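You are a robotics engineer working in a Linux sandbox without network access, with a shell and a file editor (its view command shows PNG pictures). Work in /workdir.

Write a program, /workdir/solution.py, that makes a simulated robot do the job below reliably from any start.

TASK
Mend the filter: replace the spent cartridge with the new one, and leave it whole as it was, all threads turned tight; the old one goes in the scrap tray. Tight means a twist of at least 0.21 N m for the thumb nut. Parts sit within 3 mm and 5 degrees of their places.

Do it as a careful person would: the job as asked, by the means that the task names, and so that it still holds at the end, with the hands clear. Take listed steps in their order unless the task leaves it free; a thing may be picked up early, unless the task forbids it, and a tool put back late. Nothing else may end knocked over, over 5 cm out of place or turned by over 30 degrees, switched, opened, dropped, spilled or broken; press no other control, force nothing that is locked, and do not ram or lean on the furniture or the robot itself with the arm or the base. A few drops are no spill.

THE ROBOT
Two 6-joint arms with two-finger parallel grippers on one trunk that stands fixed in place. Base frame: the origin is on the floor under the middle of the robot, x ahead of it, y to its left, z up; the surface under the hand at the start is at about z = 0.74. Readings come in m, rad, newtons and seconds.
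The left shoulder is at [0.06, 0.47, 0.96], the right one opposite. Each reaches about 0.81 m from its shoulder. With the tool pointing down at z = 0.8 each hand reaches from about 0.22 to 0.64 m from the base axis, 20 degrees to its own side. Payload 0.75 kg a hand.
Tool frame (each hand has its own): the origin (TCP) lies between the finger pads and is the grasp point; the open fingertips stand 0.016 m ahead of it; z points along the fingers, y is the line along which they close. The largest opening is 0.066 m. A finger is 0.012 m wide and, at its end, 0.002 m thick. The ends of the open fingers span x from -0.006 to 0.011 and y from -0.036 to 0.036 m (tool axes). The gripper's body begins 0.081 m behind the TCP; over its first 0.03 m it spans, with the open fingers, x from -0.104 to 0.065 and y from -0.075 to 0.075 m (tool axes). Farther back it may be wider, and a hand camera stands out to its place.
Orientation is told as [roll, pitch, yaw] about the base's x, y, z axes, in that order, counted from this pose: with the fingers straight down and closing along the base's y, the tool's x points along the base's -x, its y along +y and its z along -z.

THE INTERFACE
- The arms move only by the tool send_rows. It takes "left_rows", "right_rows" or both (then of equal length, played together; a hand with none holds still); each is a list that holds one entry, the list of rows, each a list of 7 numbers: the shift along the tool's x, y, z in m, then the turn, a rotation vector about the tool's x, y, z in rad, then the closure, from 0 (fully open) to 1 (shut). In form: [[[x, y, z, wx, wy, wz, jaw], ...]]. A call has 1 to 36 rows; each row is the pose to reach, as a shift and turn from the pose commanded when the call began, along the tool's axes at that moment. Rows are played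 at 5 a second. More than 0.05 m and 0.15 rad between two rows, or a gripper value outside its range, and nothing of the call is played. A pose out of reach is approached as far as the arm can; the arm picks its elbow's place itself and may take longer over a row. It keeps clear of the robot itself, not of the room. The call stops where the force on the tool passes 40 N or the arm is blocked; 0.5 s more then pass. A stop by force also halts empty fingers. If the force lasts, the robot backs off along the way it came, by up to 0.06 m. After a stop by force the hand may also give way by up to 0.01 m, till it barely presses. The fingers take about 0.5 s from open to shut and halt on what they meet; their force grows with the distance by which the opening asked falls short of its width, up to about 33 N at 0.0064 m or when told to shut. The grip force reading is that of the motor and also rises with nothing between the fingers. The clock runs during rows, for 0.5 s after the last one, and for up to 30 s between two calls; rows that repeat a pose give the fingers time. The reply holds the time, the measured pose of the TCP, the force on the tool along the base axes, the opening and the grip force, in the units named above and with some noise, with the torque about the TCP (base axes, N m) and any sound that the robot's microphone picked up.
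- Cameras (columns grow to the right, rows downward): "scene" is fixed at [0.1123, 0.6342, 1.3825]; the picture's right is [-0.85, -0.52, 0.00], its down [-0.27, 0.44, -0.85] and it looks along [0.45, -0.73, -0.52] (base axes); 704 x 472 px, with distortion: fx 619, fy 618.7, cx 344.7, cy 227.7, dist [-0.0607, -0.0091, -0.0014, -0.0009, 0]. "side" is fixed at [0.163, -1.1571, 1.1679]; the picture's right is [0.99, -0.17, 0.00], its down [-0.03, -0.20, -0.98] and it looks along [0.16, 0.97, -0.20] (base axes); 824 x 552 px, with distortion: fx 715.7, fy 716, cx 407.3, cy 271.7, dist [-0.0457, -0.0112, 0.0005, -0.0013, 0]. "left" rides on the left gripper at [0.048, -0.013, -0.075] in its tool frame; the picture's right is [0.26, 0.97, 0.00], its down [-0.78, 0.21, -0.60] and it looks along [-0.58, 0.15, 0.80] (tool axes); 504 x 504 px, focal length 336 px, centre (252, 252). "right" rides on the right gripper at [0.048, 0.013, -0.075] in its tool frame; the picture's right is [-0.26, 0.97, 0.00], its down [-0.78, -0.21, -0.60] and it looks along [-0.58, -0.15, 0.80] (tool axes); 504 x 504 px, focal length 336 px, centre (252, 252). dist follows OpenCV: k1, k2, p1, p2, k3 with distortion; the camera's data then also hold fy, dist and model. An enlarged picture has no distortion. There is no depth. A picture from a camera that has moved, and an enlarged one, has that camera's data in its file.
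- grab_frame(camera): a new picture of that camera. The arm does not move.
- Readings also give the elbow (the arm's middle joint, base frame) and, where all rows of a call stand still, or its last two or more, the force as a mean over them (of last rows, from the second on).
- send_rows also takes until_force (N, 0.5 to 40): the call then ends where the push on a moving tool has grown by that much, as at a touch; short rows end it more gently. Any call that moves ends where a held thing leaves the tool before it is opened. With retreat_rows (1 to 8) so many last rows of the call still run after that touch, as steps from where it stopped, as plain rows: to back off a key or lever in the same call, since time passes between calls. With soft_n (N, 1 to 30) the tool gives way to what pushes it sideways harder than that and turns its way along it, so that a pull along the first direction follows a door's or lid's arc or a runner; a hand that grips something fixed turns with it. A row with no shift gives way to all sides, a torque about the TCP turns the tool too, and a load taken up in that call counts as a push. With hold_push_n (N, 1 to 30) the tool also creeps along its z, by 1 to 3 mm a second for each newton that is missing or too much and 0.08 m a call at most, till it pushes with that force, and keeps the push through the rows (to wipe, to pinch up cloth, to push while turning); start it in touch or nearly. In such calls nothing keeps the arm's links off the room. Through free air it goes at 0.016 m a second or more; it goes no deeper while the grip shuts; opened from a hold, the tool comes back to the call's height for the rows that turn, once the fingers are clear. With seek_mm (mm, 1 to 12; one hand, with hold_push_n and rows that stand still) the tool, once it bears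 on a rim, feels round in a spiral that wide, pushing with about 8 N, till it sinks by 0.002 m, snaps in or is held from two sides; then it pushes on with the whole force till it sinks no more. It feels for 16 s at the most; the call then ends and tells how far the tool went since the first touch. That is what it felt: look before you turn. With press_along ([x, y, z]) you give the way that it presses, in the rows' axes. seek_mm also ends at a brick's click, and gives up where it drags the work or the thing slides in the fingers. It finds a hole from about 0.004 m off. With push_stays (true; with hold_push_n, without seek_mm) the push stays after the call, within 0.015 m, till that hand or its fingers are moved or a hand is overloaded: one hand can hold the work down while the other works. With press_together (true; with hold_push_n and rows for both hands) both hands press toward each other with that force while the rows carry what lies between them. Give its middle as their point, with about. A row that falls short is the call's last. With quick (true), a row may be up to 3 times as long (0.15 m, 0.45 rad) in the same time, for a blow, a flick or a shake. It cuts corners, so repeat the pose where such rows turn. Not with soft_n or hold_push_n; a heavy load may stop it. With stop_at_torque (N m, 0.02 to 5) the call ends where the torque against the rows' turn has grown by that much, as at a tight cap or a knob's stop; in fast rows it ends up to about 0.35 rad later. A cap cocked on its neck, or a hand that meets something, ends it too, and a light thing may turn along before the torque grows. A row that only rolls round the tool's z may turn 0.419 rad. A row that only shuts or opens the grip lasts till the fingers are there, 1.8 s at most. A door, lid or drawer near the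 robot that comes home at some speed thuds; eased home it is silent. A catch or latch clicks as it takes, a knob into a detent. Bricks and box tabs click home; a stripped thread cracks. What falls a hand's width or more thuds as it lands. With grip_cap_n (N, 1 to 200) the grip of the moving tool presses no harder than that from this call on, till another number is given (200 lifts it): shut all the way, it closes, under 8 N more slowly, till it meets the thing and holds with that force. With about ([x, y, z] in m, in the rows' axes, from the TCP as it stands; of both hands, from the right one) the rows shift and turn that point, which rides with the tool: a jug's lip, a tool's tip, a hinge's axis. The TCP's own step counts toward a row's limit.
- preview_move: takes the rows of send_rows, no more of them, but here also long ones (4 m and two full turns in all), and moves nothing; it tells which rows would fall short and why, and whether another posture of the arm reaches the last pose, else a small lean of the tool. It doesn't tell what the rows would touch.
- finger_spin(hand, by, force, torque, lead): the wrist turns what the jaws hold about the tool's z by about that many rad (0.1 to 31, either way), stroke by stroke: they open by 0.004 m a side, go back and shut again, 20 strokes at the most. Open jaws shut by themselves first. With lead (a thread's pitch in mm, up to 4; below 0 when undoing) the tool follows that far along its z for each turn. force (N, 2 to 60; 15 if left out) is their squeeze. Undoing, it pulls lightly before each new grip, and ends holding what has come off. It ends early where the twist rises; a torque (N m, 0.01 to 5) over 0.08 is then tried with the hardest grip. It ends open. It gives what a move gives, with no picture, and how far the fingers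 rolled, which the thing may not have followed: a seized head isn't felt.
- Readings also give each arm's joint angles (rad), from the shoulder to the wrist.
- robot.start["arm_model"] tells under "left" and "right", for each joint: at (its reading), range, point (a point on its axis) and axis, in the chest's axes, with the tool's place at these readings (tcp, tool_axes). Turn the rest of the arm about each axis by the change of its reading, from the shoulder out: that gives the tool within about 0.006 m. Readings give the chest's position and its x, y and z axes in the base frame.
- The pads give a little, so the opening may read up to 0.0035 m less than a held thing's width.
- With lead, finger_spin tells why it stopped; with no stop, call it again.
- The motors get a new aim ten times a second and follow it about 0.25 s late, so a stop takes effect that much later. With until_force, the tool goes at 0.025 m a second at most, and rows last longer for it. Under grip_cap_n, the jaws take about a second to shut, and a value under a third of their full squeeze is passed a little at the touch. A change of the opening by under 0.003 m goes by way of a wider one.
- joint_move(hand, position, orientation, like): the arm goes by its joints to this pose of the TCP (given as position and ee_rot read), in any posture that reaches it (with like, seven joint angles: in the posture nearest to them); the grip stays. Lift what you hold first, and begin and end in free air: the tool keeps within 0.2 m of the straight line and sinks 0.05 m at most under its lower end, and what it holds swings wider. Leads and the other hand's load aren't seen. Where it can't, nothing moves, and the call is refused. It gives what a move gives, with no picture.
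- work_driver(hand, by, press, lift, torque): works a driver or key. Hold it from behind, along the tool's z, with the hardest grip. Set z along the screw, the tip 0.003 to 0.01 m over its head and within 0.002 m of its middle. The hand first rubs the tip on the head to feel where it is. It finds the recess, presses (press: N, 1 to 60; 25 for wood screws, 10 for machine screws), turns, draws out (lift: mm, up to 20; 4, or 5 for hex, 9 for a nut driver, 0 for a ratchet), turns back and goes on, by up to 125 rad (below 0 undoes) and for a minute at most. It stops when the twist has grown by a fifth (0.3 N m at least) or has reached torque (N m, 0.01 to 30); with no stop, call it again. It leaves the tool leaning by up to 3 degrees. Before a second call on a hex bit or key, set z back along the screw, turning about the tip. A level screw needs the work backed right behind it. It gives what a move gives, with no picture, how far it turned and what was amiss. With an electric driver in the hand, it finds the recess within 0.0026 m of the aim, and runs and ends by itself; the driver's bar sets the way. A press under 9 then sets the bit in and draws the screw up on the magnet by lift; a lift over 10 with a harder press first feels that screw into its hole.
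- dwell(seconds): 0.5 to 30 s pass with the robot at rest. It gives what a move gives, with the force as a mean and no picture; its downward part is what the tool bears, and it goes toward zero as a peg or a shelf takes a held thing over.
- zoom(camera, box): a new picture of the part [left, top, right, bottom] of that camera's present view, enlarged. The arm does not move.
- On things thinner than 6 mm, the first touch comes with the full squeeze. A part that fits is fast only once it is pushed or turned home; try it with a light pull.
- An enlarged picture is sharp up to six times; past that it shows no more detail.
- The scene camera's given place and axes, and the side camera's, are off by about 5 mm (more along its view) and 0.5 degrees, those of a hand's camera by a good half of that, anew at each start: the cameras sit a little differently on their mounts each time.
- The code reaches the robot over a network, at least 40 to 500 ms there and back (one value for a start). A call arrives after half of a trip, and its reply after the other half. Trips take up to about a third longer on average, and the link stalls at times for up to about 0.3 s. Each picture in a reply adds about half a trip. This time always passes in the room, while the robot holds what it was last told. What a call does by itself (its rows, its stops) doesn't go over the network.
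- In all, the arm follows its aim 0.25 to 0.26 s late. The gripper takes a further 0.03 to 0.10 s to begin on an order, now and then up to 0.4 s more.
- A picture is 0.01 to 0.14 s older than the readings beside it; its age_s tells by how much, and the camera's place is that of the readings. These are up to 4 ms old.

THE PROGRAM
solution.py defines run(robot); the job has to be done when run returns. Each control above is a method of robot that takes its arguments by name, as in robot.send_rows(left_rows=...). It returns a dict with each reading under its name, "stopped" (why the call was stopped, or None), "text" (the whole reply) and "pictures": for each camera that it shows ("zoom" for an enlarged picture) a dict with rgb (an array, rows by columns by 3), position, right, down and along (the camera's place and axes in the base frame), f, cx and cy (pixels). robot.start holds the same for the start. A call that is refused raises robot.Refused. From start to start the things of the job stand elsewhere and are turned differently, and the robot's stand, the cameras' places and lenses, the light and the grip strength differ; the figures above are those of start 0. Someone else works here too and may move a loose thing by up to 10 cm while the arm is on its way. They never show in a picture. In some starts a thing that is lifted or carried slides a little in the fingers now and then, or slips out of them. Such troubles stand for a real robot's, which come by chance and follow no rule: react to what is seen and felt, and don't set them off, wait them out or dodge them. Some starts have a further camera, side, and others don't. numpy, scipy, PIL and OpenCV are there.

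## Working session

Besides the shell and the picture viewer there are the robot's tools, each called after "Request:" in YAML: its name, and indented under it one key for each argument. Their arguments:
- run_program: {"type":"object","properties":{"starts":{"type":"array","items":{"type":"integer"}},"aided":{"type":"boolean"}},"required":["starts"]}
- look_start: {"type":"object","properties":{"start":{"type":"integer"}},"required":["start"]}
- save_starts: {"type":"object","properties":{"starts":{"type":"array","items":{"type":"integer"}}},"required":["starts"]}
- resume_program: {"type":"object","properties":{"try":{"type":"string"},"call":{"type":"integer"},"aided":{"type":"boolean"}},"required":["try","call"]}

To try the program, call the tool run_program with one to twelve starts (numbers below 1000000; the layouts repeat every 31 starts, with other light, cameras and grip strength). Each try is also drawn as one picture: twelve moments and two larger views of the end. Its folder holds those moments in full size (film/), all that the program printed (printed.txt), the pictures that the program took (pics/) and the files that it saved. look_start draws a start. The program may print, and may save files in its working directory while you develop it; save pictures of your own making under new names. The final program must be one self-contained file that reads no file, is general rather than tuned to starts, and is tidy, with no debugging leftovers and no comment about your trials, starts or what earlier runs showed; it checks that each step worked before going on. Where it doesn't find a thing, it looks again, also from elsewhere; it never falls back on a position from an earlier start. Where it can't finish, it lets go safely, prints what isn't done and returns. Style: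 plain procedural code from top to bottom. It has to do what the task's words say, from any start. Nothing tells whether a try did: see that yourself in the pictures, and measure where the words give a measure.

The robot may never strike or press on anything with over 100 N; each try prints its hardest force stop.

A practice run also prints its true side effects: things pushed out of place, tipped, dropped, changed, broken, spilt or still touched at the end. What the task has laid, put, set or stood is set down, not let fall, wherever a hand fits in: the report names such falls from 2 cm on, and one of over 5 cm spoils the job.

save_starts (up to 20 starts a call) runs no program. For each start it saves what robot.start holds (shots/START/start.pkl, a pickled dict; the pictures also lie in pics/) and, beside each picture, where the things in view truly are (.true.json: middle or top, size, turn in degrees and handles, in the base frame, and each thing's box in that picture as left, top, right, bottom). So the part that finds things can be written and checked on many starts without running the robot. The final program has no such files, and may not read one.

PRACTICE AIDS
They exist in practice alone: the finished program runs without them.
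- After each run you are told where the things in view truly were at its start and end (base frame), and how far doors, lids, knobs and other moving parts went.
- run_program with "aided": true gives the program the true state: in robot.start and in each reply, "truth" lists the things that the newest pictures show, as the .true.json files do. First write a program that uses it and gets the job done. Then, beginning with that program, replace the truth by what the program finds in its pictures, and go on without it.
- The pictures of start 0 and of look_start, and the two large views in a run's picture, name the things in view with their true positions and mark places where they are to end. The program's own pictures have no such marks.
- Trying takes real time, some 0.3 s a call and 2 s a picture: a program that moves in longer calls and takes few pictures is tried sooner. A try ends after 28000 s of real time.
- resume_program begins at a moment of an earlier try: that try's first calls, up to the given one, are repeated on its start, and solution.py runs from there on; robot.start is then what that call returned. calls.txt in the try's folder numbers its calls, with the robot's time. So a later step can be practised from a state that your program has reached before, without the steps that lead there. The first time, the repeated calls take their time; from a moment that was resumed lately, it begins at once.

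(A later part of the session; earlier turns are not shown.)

```bash
cd /workdir && cat src/f_hand.py
```

```text
# ---------------------------------------------------------------- handling

# For each part the heights of its foot at which it has to slip over something on its way down.
LEDGES = {'new': (ROD_TIP, 0.040), 'bell': (0.124, 0.054, 0.038), 'nut': (ROD_TIP,)}


def has_hold(arm, name):
    return arm['squeeze'] > 4 and -0.006 < arm['width'] - 2 * SHAPES[name]['radius'] < 0.001


def take_hold(S, hand, name, T):
    """Notes that the shut fingers hold the part at T, which they have centred and squared between them."""
    arm, tool = S[hand], true_pose(S[hand])
    across, pad = tool[:3, 1], apply(T, UP * SHAPES[name]['pad'])
    axes = nearest_rotation([np.cross(across, T[:3, 2]), across, np.cross(np.cross(across, T[:3, 2]), across)])
    foot = pad - across * (across @ (pad - tool[:3, 3])) - axes[:, 2] * SHAPES[name]['pad']
    S['at'][name] = pose(foot, axes)
    arm['grip'], arm['holds'] = inverse(tool) @ S['at'][name], name
    arm['lean'], arm['roll'] = release_lean(name, grip_tilt(arm)), 0.0
    S['mounted'].pop(name, None)


def check_grip(S, hand):
    """Makes sure that the part is still held, and measures how it now sits in the fingers."""
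    arm = S[hand]
    name = arm['holds']
    if not has_hold(arm, name):
        raise Mishap('the %s has left the fingers' % NAMES[name])
    picture = photo(S, hand)
    spread = pivoted([0.002, 0.0007, 0.003], [0.015, 0.04], SHAPES[name]['pad'])
    for widen in (1, 3):
        T, match, count = fit(picture, S['at'][name], shape_seen(picture, name, S['at'][name]), spread * widen, tries=2)
        print('  grip', name, mm(between(S['at'][name], T))[:5], 'match %.2f' % match, count, 'w %.4f' % arm['width'], 'tilt %.2f' % grip_tilt(arm))  #D
        if match > 0.36:
            arm['grip'], S['at'][name] = inverse(true_pose(arm)) @ T, T
            break
    show(S, picture, 'grip'); tell(S, name)  #D
    return picture


def come_near(S, hand, name, tilt, roll):
    """Takes the open hand by way of a view of the filter to a close view of a part."""
    arm, T = S[hand], S['at'][name]
    sight(S, hand, max(tilt, 0.0))
    if abs(roll) > 1.0:
        travel(S, hand, tool_pose(arm, np.r_[T[:2, 3], SAFE_HEIGHT + 0.04], 0.0))
    travel(S, hand, approach(arm, name, T, tilt, roll, 0.03))


def close_in(S, hand, name, tilt, roll):
    """Brings the open fingers from a close view round a part, looking at each stage."""
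    arm, step = S[hand], side_step(S, name)
    print('  step', mm(step))  #D
    for doubt, away in [(0.008, 0.03), (0.004, 0.0)] + [(0.002, 0.0)] * (not step.any()):
        picture = photo(S, hand)
        seen, _ = measure(S, picture, name, S['at'][name], doubt)
        show(S, picture, name)  #D
        if seen is None:
            S['lost'] = name
            raise Mishap('the %s is not where it was' % NAMES[name])
        S['at'][name] = seen
        settle(S, hand, approach(arm, name, shifted(seen, step), tilt, roll, away), 0.002 + 0.04 * away, 2)


def shut_on(S, hand, name):
    """Shuts the fingers as far as a firm hold of the part needs."""
    set_jaw(S, hand, SHAPES[name]['shut'])
    if not has_hold(S[hand], name):
        S['lost'] = name
        raise Mishap('the fingers missed the %s' % NAMES[name])


def lift(S, hand):
    """Lifts the held part straight up to the height at which it is carried, and unrolls the wrist."""
    arm = S[hand]
    T, pad = S['at'][arm['holds']], SHAPES[arm['holds']]['pad']
    rise = UP * (TABLE + CARRY + pad - apply(T, UP * pad)[2])
    move(S, hand, within_reach(arm, shifted(true_pose(arm), rise), T[:3, 3] + rise), pace=0.015)
    if abs(arm['aim'][5]) > 1.0:
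        roll_to(S, hand, 0.0)
    check_grip(S, hand)


def pick(S, hand, name, tilt, roll):
    """Takes a part from the table, or off the rod."""
    if name == 'nut' and name in S['mounted']:
        unscrew(S, hand)
    else:
        come_near(S, hand, name, tilt, roll)
        close_in(S, hand, name, tilt, roll)
        shut_on(S, hand, name)
        take_hold(S, hand, name, S['at'][name])
        tell(S, name)  #D
    lift(S, hand)


def carry(S, hand, place):
    """Carries the lifted part to above a place. Returns the picture taken there."""
    move(S, hand, holding(S[hand], np.r_[place[:2], TABLE + CARRY]), pace=0.02)
    return check_grip(S, hand)


def let_go(S, hand):
    """Opens the fingers and draws them off the part. Returns where its foot then is."""
    arm = S[hand]
    name, arm['holds'], upright = arm['holds'], None, arm['lean'] < 1
    S['lost'] = name
    set_jaw(S, hand, OPENING)
    move(S, hand, shifted(true_pose(arm) @ pose([0, 0, -0.025]), UP * 0.03), pace=0.015)
    picture = photo(S, hand)
    expected = pose(S['at'][name][:3, 3]) if upright else S['at'][name]
    seen, _ = measure(S, picture, name, expected, 0.004 if upright else 0.008)
    show(S, picture, 'left ' + name); tell(S, name)  #D
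    if seen is None:
        raise Mishap('the %s is not as it was put' % NAMES[name])
    S['lost'], S['at'][name] = None, seen
    return seen[:3, 3]


def set_down(S, hand, place, colour):
    """Sets the held part on a place, if the ground there still has its colour."""
    arm = S[hand]
    name = arm['holds']
    if not ground_is(mask_load(S, hand, carry(S, hand, place)), place, colour, 0.04):
        raise Mishap('the place for the %s has changed' % NAMES[name])
    move(S, hand, holding(arm, place + UP * 0.028), pace=0.02)
    check_grip(S, hand)
    move(S, hand, holding(arm, place - UP * 0.002), pace=0.006)
    print('  down', mm(S['at'][name][:3, 3] - place), 'low %.4f' % (lowest(name, S['at'][name]) - place[2]), np.round(arm['wrench'], 2))  #D
    if lowest(name, S['at'][name]) - place[2] > 0.012:
        raise Mishap('the %s has come down on something' % NAMES[name])
    let_go(S, hand)


def lower_past(S, hand, ledge):
    """Lowers the held part along the rod from just over a ledge to well below it.

    Where it comes down on the ledge instead, it is lifted and tried a little to the side.
    """
    arm, axis = S[hand], S['at']['base'][:3, 3]
    name = arm['holds']
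    for aside in [np.zeros(3)] * 2 + list(ring(0.0018, 0.0, 5)) + list(ring(0.0034, 0.0, 8)):
        move(S, hand, holding(arm, axis + aside + UP * (ledge + 0.007)), pace=0.012)
        check_grip(S, hand)
        settle(S, hand, holding(arm, axis + aside + UP * (ledge + 0.007)))
        move(S, hand, holding(arm, axis + aside + UP * (ledge - 0.012)), pace=0.004)
        print('  past', name, ledge, mm(S['at'][name][:3, 3] - axis), np.round(arm['wrench'], 2)); tell(S, name)  #D
        if S['at'][name][2, 3] - TABLE < ledge - 0.005:
            return
    raise Mishap('the %s does not go on' % NAMES[name])


def put_on(S, hand):
    """Takes the held part down the rod as far as it goes."""
    carry(S, hand, S['at']['base'][:3, 3])
    for ledge in LEDGES[S[hand]['holds']]:
        lower_past(S, hand, ledge)


def mount(S, name, height):
    S['mounted'][name] = height
    S['at'][name] = shifted(S['at']['base'], UP * height)


def seat(S, hand):
    """Presses the held part home, lets go and makes sure that it sits at its height."""
    arm, axis = S[hand], S['at']['base'][:3, 3]
    name = arm['holds']
    move(S, hand, holding(arm, axis + UP * (SEAT[name] - 0.008)), pace=0.004)
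    print('  seat', name, mm(S['at'][name][:3, 3] - axis), np.round(arm['wrench'], 2))  #D
    move(S, hand, holding(arm, axis + UP * SEAT[name]), pace=0.004)
    foot = let_go(S, hand)
    print('  seated', name, mm(foot - axis))  #D
    if foot[2] - TABLE - SEAT[name] > 0.005:
        S['lost'] = name
        raise Mishap('the %s is not home' % NAMES[name])
    mount(S, name, SEAT[name])


# ---------------------------------------------------------------- the thumb nut

STROKE = 2.75           # the wrist rolls from this angle on one side to the same on the other
THREAD_TOP = 0.1415     # height of the nut's foot where it leaves the thread
RISE = 0.00125 * STROKE / np.pi     # of the nut in one stroke
TIGHT = 0.21


def turning_pose(S, hand, height):
    """The tool's pose round the nut with its foot at a height, the wrist's axis along the rod."""
    return approach(S[hand], 'nut', shifted(S['at']['base'], UP * (height + 0.002)), 0.0)


def reach_for_nut(S, hand):
    """Sets the open fingers round the nut on the rod."""
    travel(S, hand, turning_pose(S, hand, SEAT['nut'] + 0.035))
    for height in (SEAT['nut'] + 0.035, SEAT['nut'] + 0.003):
        settle(S, hand, turning_pose(S, hand, height), 0.002)
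        locate_hand(S, hand, photo(S, hand))


def regrip(S, hand, angle):
    """Opens, rolls the wrist to an angle, centres the fingers on the nut and shuts."""
    set_jaw(S, hand, 0.046)
    roll_to(S, hand, angle)
    goal = turning_pose(S, hand, np.clip(S['nut height'], SEAT['nut'], THREAD_TOP))
    settle(S, hand, goal @ nudge(between(goal, true_pose(S[hand])) * [0, 0, 0, 0, 0, 1]), 0.0017)
    shut_on(S, hand, 'nut')


def comes_off(S, hand):
    """Pulls lightly at the nut. If it follows, it is lifted clear of the rod."""
    arm = S[hand]
    start = true_pose(arm)
    move(S, hand, shifted(start, UP * 0.015), pace=0.004)
    print('  pull', mm(true_pose(arm)[:3, 3] - start[:3, 3]), np.round(arm['wrench'], 2)); tell(S, 'nut')  #D
    rise = true_pose(arm)[2, 3] - start[2, 3]
    if rise < 0.003:
        move(S, hand, start, pace=0.004)
        return False
    take_hold(S, hand, 'nut', shifted(S['at']['base'], UP * (THREAD_TOP + rise)))
    move(S, hand, shifted(start, UP * 0.028), pace=0.006)
    return True


def unscrew(S, hand):
    """Undoes the nut and lifts it off the rod."""
    reach_for_nut(S, hand)
    shut_on(S, hand, 'nut')
    for _ in range(14):
        if S['nut height'] >= THREAD_TOP and comes_off(S, hand):
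            return
        regrip(S, hand, STROKE)
        stopped = roll_to(S, hand, -STROKE)
        S['nut height'] += RISE
        print('  undo', mm(true_pose(S[hand])[:3, 3] - S['at']['base'][:3, 3]), 'w %.4f' % S[hand]['width'], S[hand]['squeeze'], np.round(S[hand]['wrench'], 2)); tell(S, 'nut')  #D
        if stopped:
            raise Mishap(stopped)
    raise Unfinished('the thumb nut does not come off')


def twist(arm):
    """The torque with which the wrist turns clockwise."""
    return -arm['wrench'][3:] @ arm['read'][:3, 2]


def tighten(S, hand, friction):
    """Turns the nut on in small steps. Returns the greatest twist felt, less the wrist's friction."""
    arm, greatest = S[hand], 0.0
    if arm['spin'] * arm['aim'][5] > 1.2:
        regrip(S, hand, 0.0)
    for _ in range(32):
        send(S, hand, [[0, 0, 0, 0, 0, 0.045, arm['jaw']]] * 3)
        print('  tight q7 %.3f' % arm['q'][5], 'w %.4f' % arm['width'], 'twist %.3f' % twist(arm)); tell(S, 'nut')  #D
        greatest = max(greatest, twist(arm) - friction)
        if greatest > TIGHT + 0.13:
            break
    return greatest


def screw(S, hand):
    """Runs the nut in the fingers down the thread and tightens it. Returns the twist that it then stands."""
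    arm, running = S[hand], []
    for _ in range(14):
        stopped = roll_to(S, hand, STROKE, 0.2, stop_at_torque=0.12)
        print('  on', mm(true_pose(arm)[:3, 3] - S['at']['base'][:3, 3]), 'q7 %.2f' % arm['q'][5], 'w %.4f' % arm['width'], 'twist %.3f' % twist(arm), np.round(arm['wrench'], 2)); tell(S, 'nut')  #D
        S['nut height'] = max(S['nut height'] - RISE, SEAT['nut'])
        if not has_hold(arm, 'nut'):
            raise Mishap('the thumb nut has left the fingers')
        if stopped or twist(arm) > 0.17:
            reached = tighten(S, hand, np.clip(np.median(running or [0.05]), 0.03, 0.1))
            if reached > TIGHT + 0.04:
                return reached
        else:
            running.append(twist(arm))
        regrip(S, hand, -STROKE)
        move(S, hand, shifted(true_pose(arm), -UP * 0.002), pace=0.004)
    raise Mishap('the thumb nut does not turn tight')
```

```bash
cd /workdir && cat src/c_see.py src/d_shapes.py
```

```text
# ---------------------------------------------------------------- outlines in pictures

# What falls across an edge, from the inside of a thing to its outside, as weights on R, G, B.
CHANNELS = {'blue': (-1, 0, 1), 'plate': (1.3, -2.2, 0.9), 'dark': (-0.33, -0.33, -0.33),
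            'black': (0, -0.3, -0.7), 'red': (0.5, -0.5, 0), 'any': (0, 0, 0)}


def project(picture, points):
    """Pixels of points given in the camera's frame."""
    depth = np.maximum(points[..., 2], 1e-3)
    x, y = points[..., 0] / depth, points[..., 1] / depth
    if picture.get('dist') is not None:
        k1, k2, p1, p2, k3 = picture['dist']
        s = np.minimum(x * x + y * y, 1.0)
        g = 1 + s * (k1 + s * (k2 + s * k3))
        x, y = (x * g + 2 * p1 * x * y + p2 * (s + 2 * x * x),
                y * g + p1 * (s + 2 * y * y) + 2 * p2 * x * y)
    return np.stack([picture['f'] * x + picture['cx'] - 0.5,
                     picture.get('fy', picture['f']) * y + picture['cy'] - 0.5], -1)


def camera_pose(picture):
    return pose(picture['position'],
                nearest_rotation([picture['right'], picture['down'], picture['along']]))


def prepare(picture):
    """Adds the smoothed image, scaled to a standard brightness, and the camera's pose."""
    image = cv2.GaussianBlur(picture['rgb'].astype(np.float32), (0, 0), 0.8)
    image *= 190 / max(np.percentile(image[::4, ::4, 1], 85), 60)
    return dict(picture, image=image, pose=camera_pose(picture),
                masked=np.zeros(image.shape[:2], np.uint8))


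def outline(edges, eye, spacing):
    """Points of a thing's edges as seen from eye: place, tangent, way out, channel, edge number."""
    parts = []
    for number, (kind, channel, *size) in enumerate(edges):
        if kind == 'line':
            a, b, out = map(np.array, size[:3])
            count = max(3, int(np.linalg.norm(b - a) / spacing))
            points = a + np.outer((np.arange(count) + 0.5) / count, b - a)
            if (eye - a) @ out > 0:
                points = points - UP * size[3]
            along = np.tile((b - a) / np.linalg.norm(b - a), (count, 1))
            out = np.tile(out, (count, 1))
        elif kind == 'sides':
            radius, low, high = size
            if np.hypot(*eye[:2]) < 1.3 * radius:
                continue
            count = max(3, int((high - low) / spacing))
            half = np.arccos(radius / np.hypot(*eye[:2]))
            angle = np.repeat(np.arctan2(eye[1], eye[0]) + np.array([-half, half]), count)
            out = np.c_[np.cos(angle), np.sin(angle), 0 * angle]
            heights = low + (high - low) * (np.arange(count) + 0.5) / count
            points = radius * out + np.outer(np.tile(heights, 2), UP)
            along = np.tile(UP, (2 * count, 1))
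        else:
            radius, height, chamfer = (*size, 0.0)[:3]
            angle = np.linspace(0, 2 * np.pi, max(16, int(2 * np.pi * radius / spacing)), False)
            out = np.c_[np.cos(angle), np.sin(angle), 0 * angle]
            if kind != 'ring':
                out = out[(out @ eye > radius) == (kind == 'near')]
            points, along = radius * out + UP * height, np.cross(UP, out)
            points += chamfer * (UP - out) * (eye[2] - height < radius - out @ eye)[:, None]
        parts.append((points, along, out, np.tile(CHANNELS[channel], (len(points), 1)),
                      np.full(len(points), number)))
    return [np.concatenate(column) for column in zip(*parts)]


def hidden(points, eye, solids):
    """Which points lie behind one of the upright cylinders (radius, low, high)."""
    ray = eye - points
    a = (ray[:, :2] ** 2).sum(1) + 1e-12
    b = (points[:, :2] * ray[:, :2]).sum(1)
    rise = np.where(np.abs(ray[:, 2]) < 1e-9, 1e-9, ray[:, 2])
    result = np.zeros(len(points), bool)
    for radius, low, high in solids:
        root = np.sqrt(np.maximum(b * b - a * ((points[:, :2] ** 2).sum(1) - radius ** 2), 0))
        ends = np.sort([(low - points[:, 2]) / rise, (high - points[:, 2]) / rise], axis=0)
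        enter = np.maximum(np.maximum((-b - root) / a, ends[0]), 0)
        leave = np.minimum(np.minimum((-b + root) / a, ends[1]), 1)
        result |= (leave - enter) * np.linalg.norm(ray, axis=1) > 0.002
    return result


def visible_edges(picture, T, shape, covers, spacing):
    """The edge points in sight of a thing at T: place, pixel, normal in the picture, channel."""
    seen = inverse(picture['pose']) @ T
    eye = inverse(seen)[:3, 3]
    points, along, out, channel, number = outline(shape['edges'], eye, spacing)
    good = (apply(seen, points)[:, 2] > 0.02) & ~hidden(points, eye, shape['solids'])
    for other, solids in covers:
        into = inverse(other) @ T
        good &= ~hidden(apply(into, points), apply(into, eye), solids)
    pixel = project(picture, apply(seen, points))
    along = project(picture, apply(seen, points + 1e-4 * along)) - pixel
    out = project(picture, apply(seen, points + 1e-4 * out)) - pixel
    normal = np.c_[along[:, 1], -along[:, 0]] / (np.linalg.norm(along, axis=1)[:, None] + 1e-12)
    normal[(normal * out).sum(1) < 0] *= -1
    good &= (pixel > 3).all(1) & (pixel < np.array(picture['masked'].shape[::-1]) - 4).all(1)
    good[good] = picture['masked'][pixel[good, 1].astype(int), pixel[good, 0].astype(int)] == 0
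    return points[good], pixel[good], normal[good], channel[good], number[good]


def sample(image, pixels):
    return cv2.remap(image, pixels[..., 0].astype(np.float32), pixels[..., 1].astype(np.float32),
                     cv2.INTER_LINEAR, borderMode=cv2.BORDER_REPLICATE)


def contrast(drop, channel):
    """How well the colour drops (points, places, 3) agree with each point's channel."""
    strength = np.einsum('npc,nc->np', drop, channel)
    free = ~channel.any(1)
    strength[free] = np.linalg.norm(drop[free], axis=2) / 1.7
    return np.maximum(strength, 0)


def profiles(picture, pixel, normal, channel, reach):
    """Edge strength at every half pixel up to reach on both sides of each point."""
    places = np.arange(-reach - 1, reach + 1.01, 0.5)
    colour = sample(picture['image'], pixel[:, None] + normal[:, None] * places[None, :, None])
    return contrast(colour[:, :-4] - colour[:, 4:], channel)


def nearest_peaks(strength, reach, width):
    """For each profile the offset of its most likely edge, and how clear that edge is."""
    places = np.arange(strength.shape[1]) * 0.5 - reach
    peak = np.zeros(strength.shape, bool)
    middle = strength[:, 1:-1]
    peak[:, 1:-1] = (middle >= strength[:, :-2]) & (middle > strength[:, 2:]) & (middle > 4)
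    score = peak * strength / (strength + 25) * np.exp(-0.5 * (places / width) ** 2)
    rows, k = np.arange(len(strength)), np.clip(score.argmax(1), 1, strength.shape[1] - 2)
    a, b, c = strength[rows, k - 1], strength[rows, k], strength[rows, k + 1]
    fine = np.clip(0.5 * (a - c) / np.minimum(a - 2 * b + c, -1e-6), -1, 1)
    return places[k] + 0.5 * fine, peak[rows, k] * b / (b + 10)


def edge_motion(picture, T, points, normal):
    """How far each edge point moves along its normal for each nudge of the thing."""
    seen = inverse(picture['pose']) @ T
    pixel = project(picture, apply(seen, points))
    return np.stack([((project(picture, apply(seen @ nudge(e), points)) - pixel) * normal).sum(1)
                     for e in 1e-5 * np.eye(6)], 1) / 1e-5


def pivoted(shifts, turns, pivot):
    """The spread of a round thing that may shift, and turn about the point at pivot on its axis."""
    spread = np.diag([*shifts, *turns, 1e-4])
    spread[:2, 3:5] = pivot * np.array([[0, -turns[1]], [turns[0], 0]])
    return spread


def search(picture, T, shape, covers, spread, rng):
    """A rough pose near T, by drawing ever narrower clouds of poses and scoring their edges."""
    points, pixel, normal, channel, _ = visible_edges(picture, T, shape, covers, shape['spacing'] * 2)
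    if len(points) < 8:
        return T
    motion = edge_motion(picture, T, points, normal) @ spread
    wander = np.median(np.linalg.norm(motion, axis=1))
    reach = int(np.clip(4 * wander, 8, 90))
    strength = profiles(picture, pixel, normal, channel, reach)
    strength = (strength / (strength + 20)).astype(np.float32)
    mean, cloud = np.zeros(6), np.eye(6)
    for level in range(7):
        blur = max(0.8, 0.3 * wander * 0.65 ** level)
        soft = cv2.GaussianBlur(strength, (int(blur * 8) | 1, 1), 2 * blur) * np.sqrt(blur)
        draws = rng.multivariate_normal(mean, cloud, 1200)
        draws[0] = mean
        column = np.clip(((draws @ motion.T + reach) * 2 + 0.5).astype(int), 0, soft.shape[1] - 1)
        score = soft[np.arange(len(soft)), column].sum(1) - 0.3 * (draws ** 2).sum(1)
        best = draws[np.argsort(-score)[:30]]
        mean, cloud = best[:10].mean(0), 1.3 * np.cov(best.T) + 1e-5 * np.eye(6)
    return T @ nudge(spread @ mean)


def refine(picture, T, shape, covers, prior, spread):
    """Draws the outline onto the nearest edges. Returns the pose, its match and its points."""
    stiffness = np.linalg.inv(spread @ spread.T)
    for width in (3, 2, 1.5, 1, 1, 1):
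        points, pixel, normal, channel, _ = visible_edges(picture, T, shape, covers, shape['spacing'])
        if len(points) < 15:
            return T, 0.0, 0
        reach = int(3 * width) + 1
        off, weight = nearest_peaks(profiles(picture, pixel, normal, channel, reach), reach, 1.5 * width)
        weight = weight / (1 + (off / (1.3 * width)) ** 2) ** 2
        J = edge_motion(picture, T, points, normal)
        T = T @ nudge(np.linalg.solve(J.T @ (J * weight[:, None]) / 2 + stiffness,
                                      J.T @ (weight * off) / 2 - stiffness @ between(prior, T)))
    return T, weight.mean(), len(points)


def fit(picture, prior, shape, spread, covers=(), tries=3):
    """The pose of a thing expected at prior, with its match (0 to 1) and number of edge points.

    spread is the square root of the prior's covariance, in the thing's own axes.
    """
    rng = np.random.default_rng(0)
    stiffness = np.linalg.inv(spread @ spread.T)
    results = [refine(picture, prior, shape, covers, prior, spread)]
    for _ in range(tries):
        rough = search(picture, prior, shape, covers, spread, rng)
        rough = search(picture, rough, shape, covers, 0.3 * spread, rng)
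        results.append(refine(picture, rough, shape, covers, prior, spread))
    merit = [match * count - 0.5 * between(prior, T) @ stiffness @ between(prior, T)
             for T, match, count in results]
    best = results[int(np.argmax(merit))]
    picture.setdefault('marks', []).append(visible_edges(picture, best[0], shape, covers, shape['spacing'] * 1.5)[1])  #D
    return best


# ---------------------------------------------------------------- the things

def ring(radius, height, count=10):
    angle = np.arange(count) * 2 * np.pi / count
    return np.c_[radius * np.cos(angle), radius * np.sin(angle), np.full(count, height)]


def column(low, high):
    return np.outer(np.linspace(low, high, 5), UP)


def slab_edges(channel, x, y, height):
    """The outline of a slab that reaches x and y to each side."""
    edges = []
    for s in (-1, 1):
        edges += [('line', channel, (s * x, -y, height), (s * x, y, height), (s, 0, 0), height),
                  ('line', channel, (-x, s * y, height), (x, s * y, height), (0, s, 0), height)]
    return edges


# Each thing stands on its origin. Edges are what the outline fit looks for, solids what hides other
# edges, slabs its flat parts, and patches the colours by which it is first found on the table.
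CARTRIDGE = {
    'edges': [('ring', 'any', 0.023, 0.094), ('near', 'any', 0.023, 0.087), ('ring', 'dark', 0.0086, 0.094),
              ('sides', 'any', 0.023, 0.002, 0.092), ('near', 'any', 0.023, 0.0)],
    'solids': [(0.023, 0.0, 0.094)], 'rings': [(0.023, 0.007), (0.023, 0.087), (0.0086, 0.0), (0.0086, 0.094)],
    'spacing': 0.0015, 'radius': 0.023, 'height': 0.094, 'pad': 0.072, 'shut': 0.041, 'tilts': (-0.45, 1.15)}
SHAPES = {
    'base': {
        'edges': [*slab_edges('plate', 0.052, 0.091, 0.0034), ('near', 'blue', 0.037, 0.004),
                  ('sides', 'blue', 0.037, 0.006, 0.036), ('far', 'blue', 0.037, 0.038)],
        'slabs': [(0.056, 0.095, 0.004), (0.012, 0.075, 0.035)],
        'solids': [(0.037, 0.004, 0.038), (0.004, 0.038, 0.151)], 'spacing': 0.0025, 'height': 0.151,
        'patches': [('blue', ring(0.023, 0.134)), ('blue', ring(0.035, 0.03)), ('dark', ring(0.008, 0.155)),
                    ('not table', ring(0.047, 0.004)), ('table', ring(0.125, 0.0, 16))]},
    'new': dict(CARTRIDGE, colours=('pale', 'pale'),
                patches=[('white', ring(0.016, 0.094)), ('not table', column(0.02, 0.07)),
                         ('table', ring(0.04, 0.0, 16)), ('table', ring(0.034, 0.094, 16))]),
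    'spent': dict(CARTRIDGE, colours=('brown', 'brown'), tilts=(-0.45, 0.9),
                  patches=[('brown', ring(0.016, 0.094)), ('brown', column(0.02, 0.07))]),
    'bell': {
        'edges': [('near', 'blue', 0.029, 0.097), ('near', 'any', 0.029, 0.102), ('ring', 'any', 0.0048, 0.104),
                  ('far', 'blue', 0.029, 0.102, 0.002), ('sides', 'any', 0.029, 0.01, 0.1)],
        'solids': [(0.029, 0.0, 0.102)], 'rings': [(0.029, 0.097), (0.0048, 0.104)], 'colours': ('bluish', 'blue'),
        'spacing': 0.002, 'radius': 0.029, 'height': 0.104, 'pad': 0.086, 'shut': 0.053, 'tilts': (-0.45, 1.15),
        'patches': [('blue', ring(0.014, 0.104)), ('blue', ring(0.024, 0.104)), ('table', ring(0.04, 0.104, 16))]},
    'nut': {
        'edges': [('far', 'black', 0.0161, 0.021), ('sides', 'black', 0.0161, 0.007, 0.021),
                  ('near', 'black', 0.0161, 0.007), ('ring', 'any', 0.0043, 0.021)],
        'solids': [(0.0161, 0.007, 0.021), (0.008, 0.0, 0.007)], 'rings': [(0.0043, 0.0), (0.0043, 0.021)],
        'spacing': 0.0012, 'radius': 0.016, 'height': 0.021, 'pad': 0.014, 'shut': 0.0225, 'tilts': (-0.6, 0.8),
        'patches': [('black', ring(0.01, 0.018)), ('black', ring(0.01, 0.01)), ('not black', ring(0.026, 0.014, 16))]},
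    'tray': {
        'edges': slab_edges('red', 0.075, 0.06, 0.028), 'slabs': [(0.077, 0.062, 0.028), (0.071, 0.056, 0.004)],
        'solids': [], 'spacing': 0.003, 'radius': 0.09, 'height': 0.028,
        'patches': [('ruddy', ring(0.025, 0.01)), ('ruddy', ring(0.057, 0.02, 16)), ('table', ring(0.1, 0.02, 24))]},
}
SEAT = {'spent': 0.030, 'new': 0.030, 'bell': 0.030, 'nut': 0.134}
ROD_TIP = 0.151

# One finger of the open hand in the tool's frame: outer edge, tip, inner edge; and a hull round it.
FINGER = np.array([[12.36, 43.71, -4.0], [8.2, 35.32, 16.03], [7.07, 33.12, 16.3],
                   [-1.49, 32.98, 16.1], [-9.66, 35.21, -7.0]]) * 1e-3
FINGER_HULL = np.array([[9, 35, 17], [8, 32, 17], [-3, 32, 17], [-26, 38, -50], [-26, 80, -50],
                        [24, 62, -45]]) * 1e-3


def finger_shape():
    edges = []
    for side in (1, -1):
        p = FINGER * [1, side, 1]
        edges += [('line', 'dark', p[0], p[1], (1, 0, 0), 0), ('line', 'dark', p[2], p[3], (0, -side, 1), 0),
                  ('line', 'dark', p[3], p[4], (-1, -side, 0), 0)]
    return {'edges': edges, 'solids': [], 'spacing': 0.0006}


def assembled(parts):
    """The base with parts on it, given as heights by name, as one shape."""
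    shape = dict(SHAPES['base'])
    for name, z in parts.items():
        edges = [(kind, channel, radius, size[0] + z, *(h + z * (kind == 'sides') for h in size[1:]))
                 for kind, channel, radius, *size in SHAPES[name]['edges'] if radius > 0.01]
        shape['edges'] = shape['edges'] + (edges if name != 'spent' or 'bell' not in parts else [])
        shape['solids'] = shape['solids'] + [(r, low + z, high + z) for r, low, high in SHAPES[name]['solids']]
    if not parts:
        shape['edges'] = shape['edges'] + [('sides', 'any', 0.004, 0.046, 0.149)]
    return shape


def all_round(name):
    """A part's shape with the edges that may show whichever way up it is."""
    shape = SHAPES[name]
    rims = [(radius, z) for radius, *ends in shape['solids'] for z in ends] + shape['rings']
    return dict(shape, edges=[('sides', 'any', *solid) for solid in shape['solids']]
                + [('ring', 'any', *rim) for rim in rims])


def shape_seen(picture, name, T):
    """The shape by which a part at T is best followed in a picture."""
    eye = apply(inverse(T), picture['pose'][:3, 3])
    return SHAPES[name] if eye[2] > SHAPES[name]['height'] + 0.02 else all_round(name)


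def middle(name, T):
    return apply(T, UP * SHAPES[name]['height'] / 2)


def lowest(name, T):
    """The height of the lowest point of a part at T."""
    return T[2, 3] + min(z * T[2, 2] - radius * np.sin(lean(T))
                         for radius, *ends in SHAPES[name]['solids'] for z in ends)


def resting(name, place, angle, yaw=0.0):
    """The pose of a part that rests on a place, with its top leant by angle toward yaw."""
    T = pose(np.zeros(3), turn(UP * yaw) @ turn([0, angle, 0]))
    return shifted(T, place - np.r_[middle(name, T)[:2], lowest(name, T)])


def lying_patches(name, yaw):
    """The colours on and round a long part that lies with its top toward yaw."""
    radius, height, (body, top) = (SHAPES[name][key] for key in ('radius', 'height', 'colours'))
    core, aside = column(0.1 * height, 0.9 * height), np.array([0, radius + 0.012, 0])
    around = np.vstack([core + aside, core - aside, -0.03 * UP, (height + 0.03) * UP])
    T = resting(name, np.zeros(3), np.pi / 2, yaw)
    return [(body, apply(T, core)), (top, apply(T, ring(radius / 2, height - 0.002, 4))),
            ('not ' + body, apply(T, around))]


# ---------------------------------------------------------------- finding things on the table

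GRID_STEP = 0.005
GRID = np.stack(np.meshgrid(np.arange(0.12, 0.76, GRID_STEP), np.arange(-0.6, 0.6, GRID_STEP), [TABLE],
                            indexing='ij'), -1)[:, :, 0]


def distances(place):
    return np.linalg.norm(GRID[..., :2] - place[:2], axis=2)


def depth_in(cells):
    """For each cell how far it lies inside a set of cells."""
    return cv2.distanceTransform(cells.astype(np.uint8), cv2.DIST_L2, 5) * GRID_STEP


def colour_maps(picture):
    """For each colour of the job how much each pixel looks like it, from 0 to 1."""
    def above(value, limit, soft):
        return np.clip(0.5 + (value - limit) / soft, 0, 1)

    R, G, B = picture['image'].transpose(2, 0, 1)
    total = R + G + B + 30
    table = above((2 * G - R - B) / total, 0.04, 0.03) * above(total, 200, 80)
    red = above((R - G) / total, 0.12, 0.06) * above((B - G) / total, -0.05, 0.04)
    brown = above((R - B) / total, 0.12, 0.06) * above((G - B) / total, 0.05, 0.04)
    dark, bluish = above(-total, -230, 100), above((B - R) / total, 0.08, 0.06)
    grey = (1 - table) * (1 - bluish) * (1 - np.maximum(red, brown))
    maps = {'table': table, 'dark': dark, 'white': (1 - table) * above(total, 520, 120), 'bluish': bluish,
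            'blue': above((B - R) / total, 0.15, 0.1), 'brown': brown, 'ruddy': np.maximum(red, brown),
            'pale': grey * (1 - dark), 'black': grey * above(-total, -330, 100)}
    return {**maps, **{'not ' + colour: 1 - share for colour, share in maps.items()}}


def on_grid(picture, colours, offset, unseen):
    """The colour map's value at each table cell shifted by offset."""
    seen = apply(inverse(picture['pose']), GRID + offset)
    pixel = project(picture, seen).astype(np.float32)
    pixel[(seen[..., 2] < 0.03) | (np.hypot(seen[..., 0], seen[..., 1]) > 1.2 * seen[..., 2])] = -10
    colours = np.where(picture['masked'] > 0, unseen, colours).astype(np.float32)
    return cv2.remap(colours, pixel[..., 0], pixel[..., 1], cv2.INTER_LINEAR,
                     borderMode=cv2.BORDER_CONSTANT, borderValue=unseen)


def candidates(picture, patches, allowed=True, count=3, apart=0.035):
    """The places on the table whose colours best suit some patches, each with its score."""
    maps = colour_maps(picture)
    shares = [np.mean([on_grid(picture, maps[colour], point, 0.3) for point in points], 0)
              for colour, points in patches]
    score = np.prod(shares, 0) ** (1 / len(shares)) * allowed
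    places = []
    for _ in range(count):
        best = np.unravel_index(score.argmax(), score.shape)
        near = distances(GRID[best]) < apart
        if score[best] > 0.5:
            places.append((GRID[near & (score > score[best] - 0.02)].mean(0), score[best]))
        score = score * ~near
    return places
```

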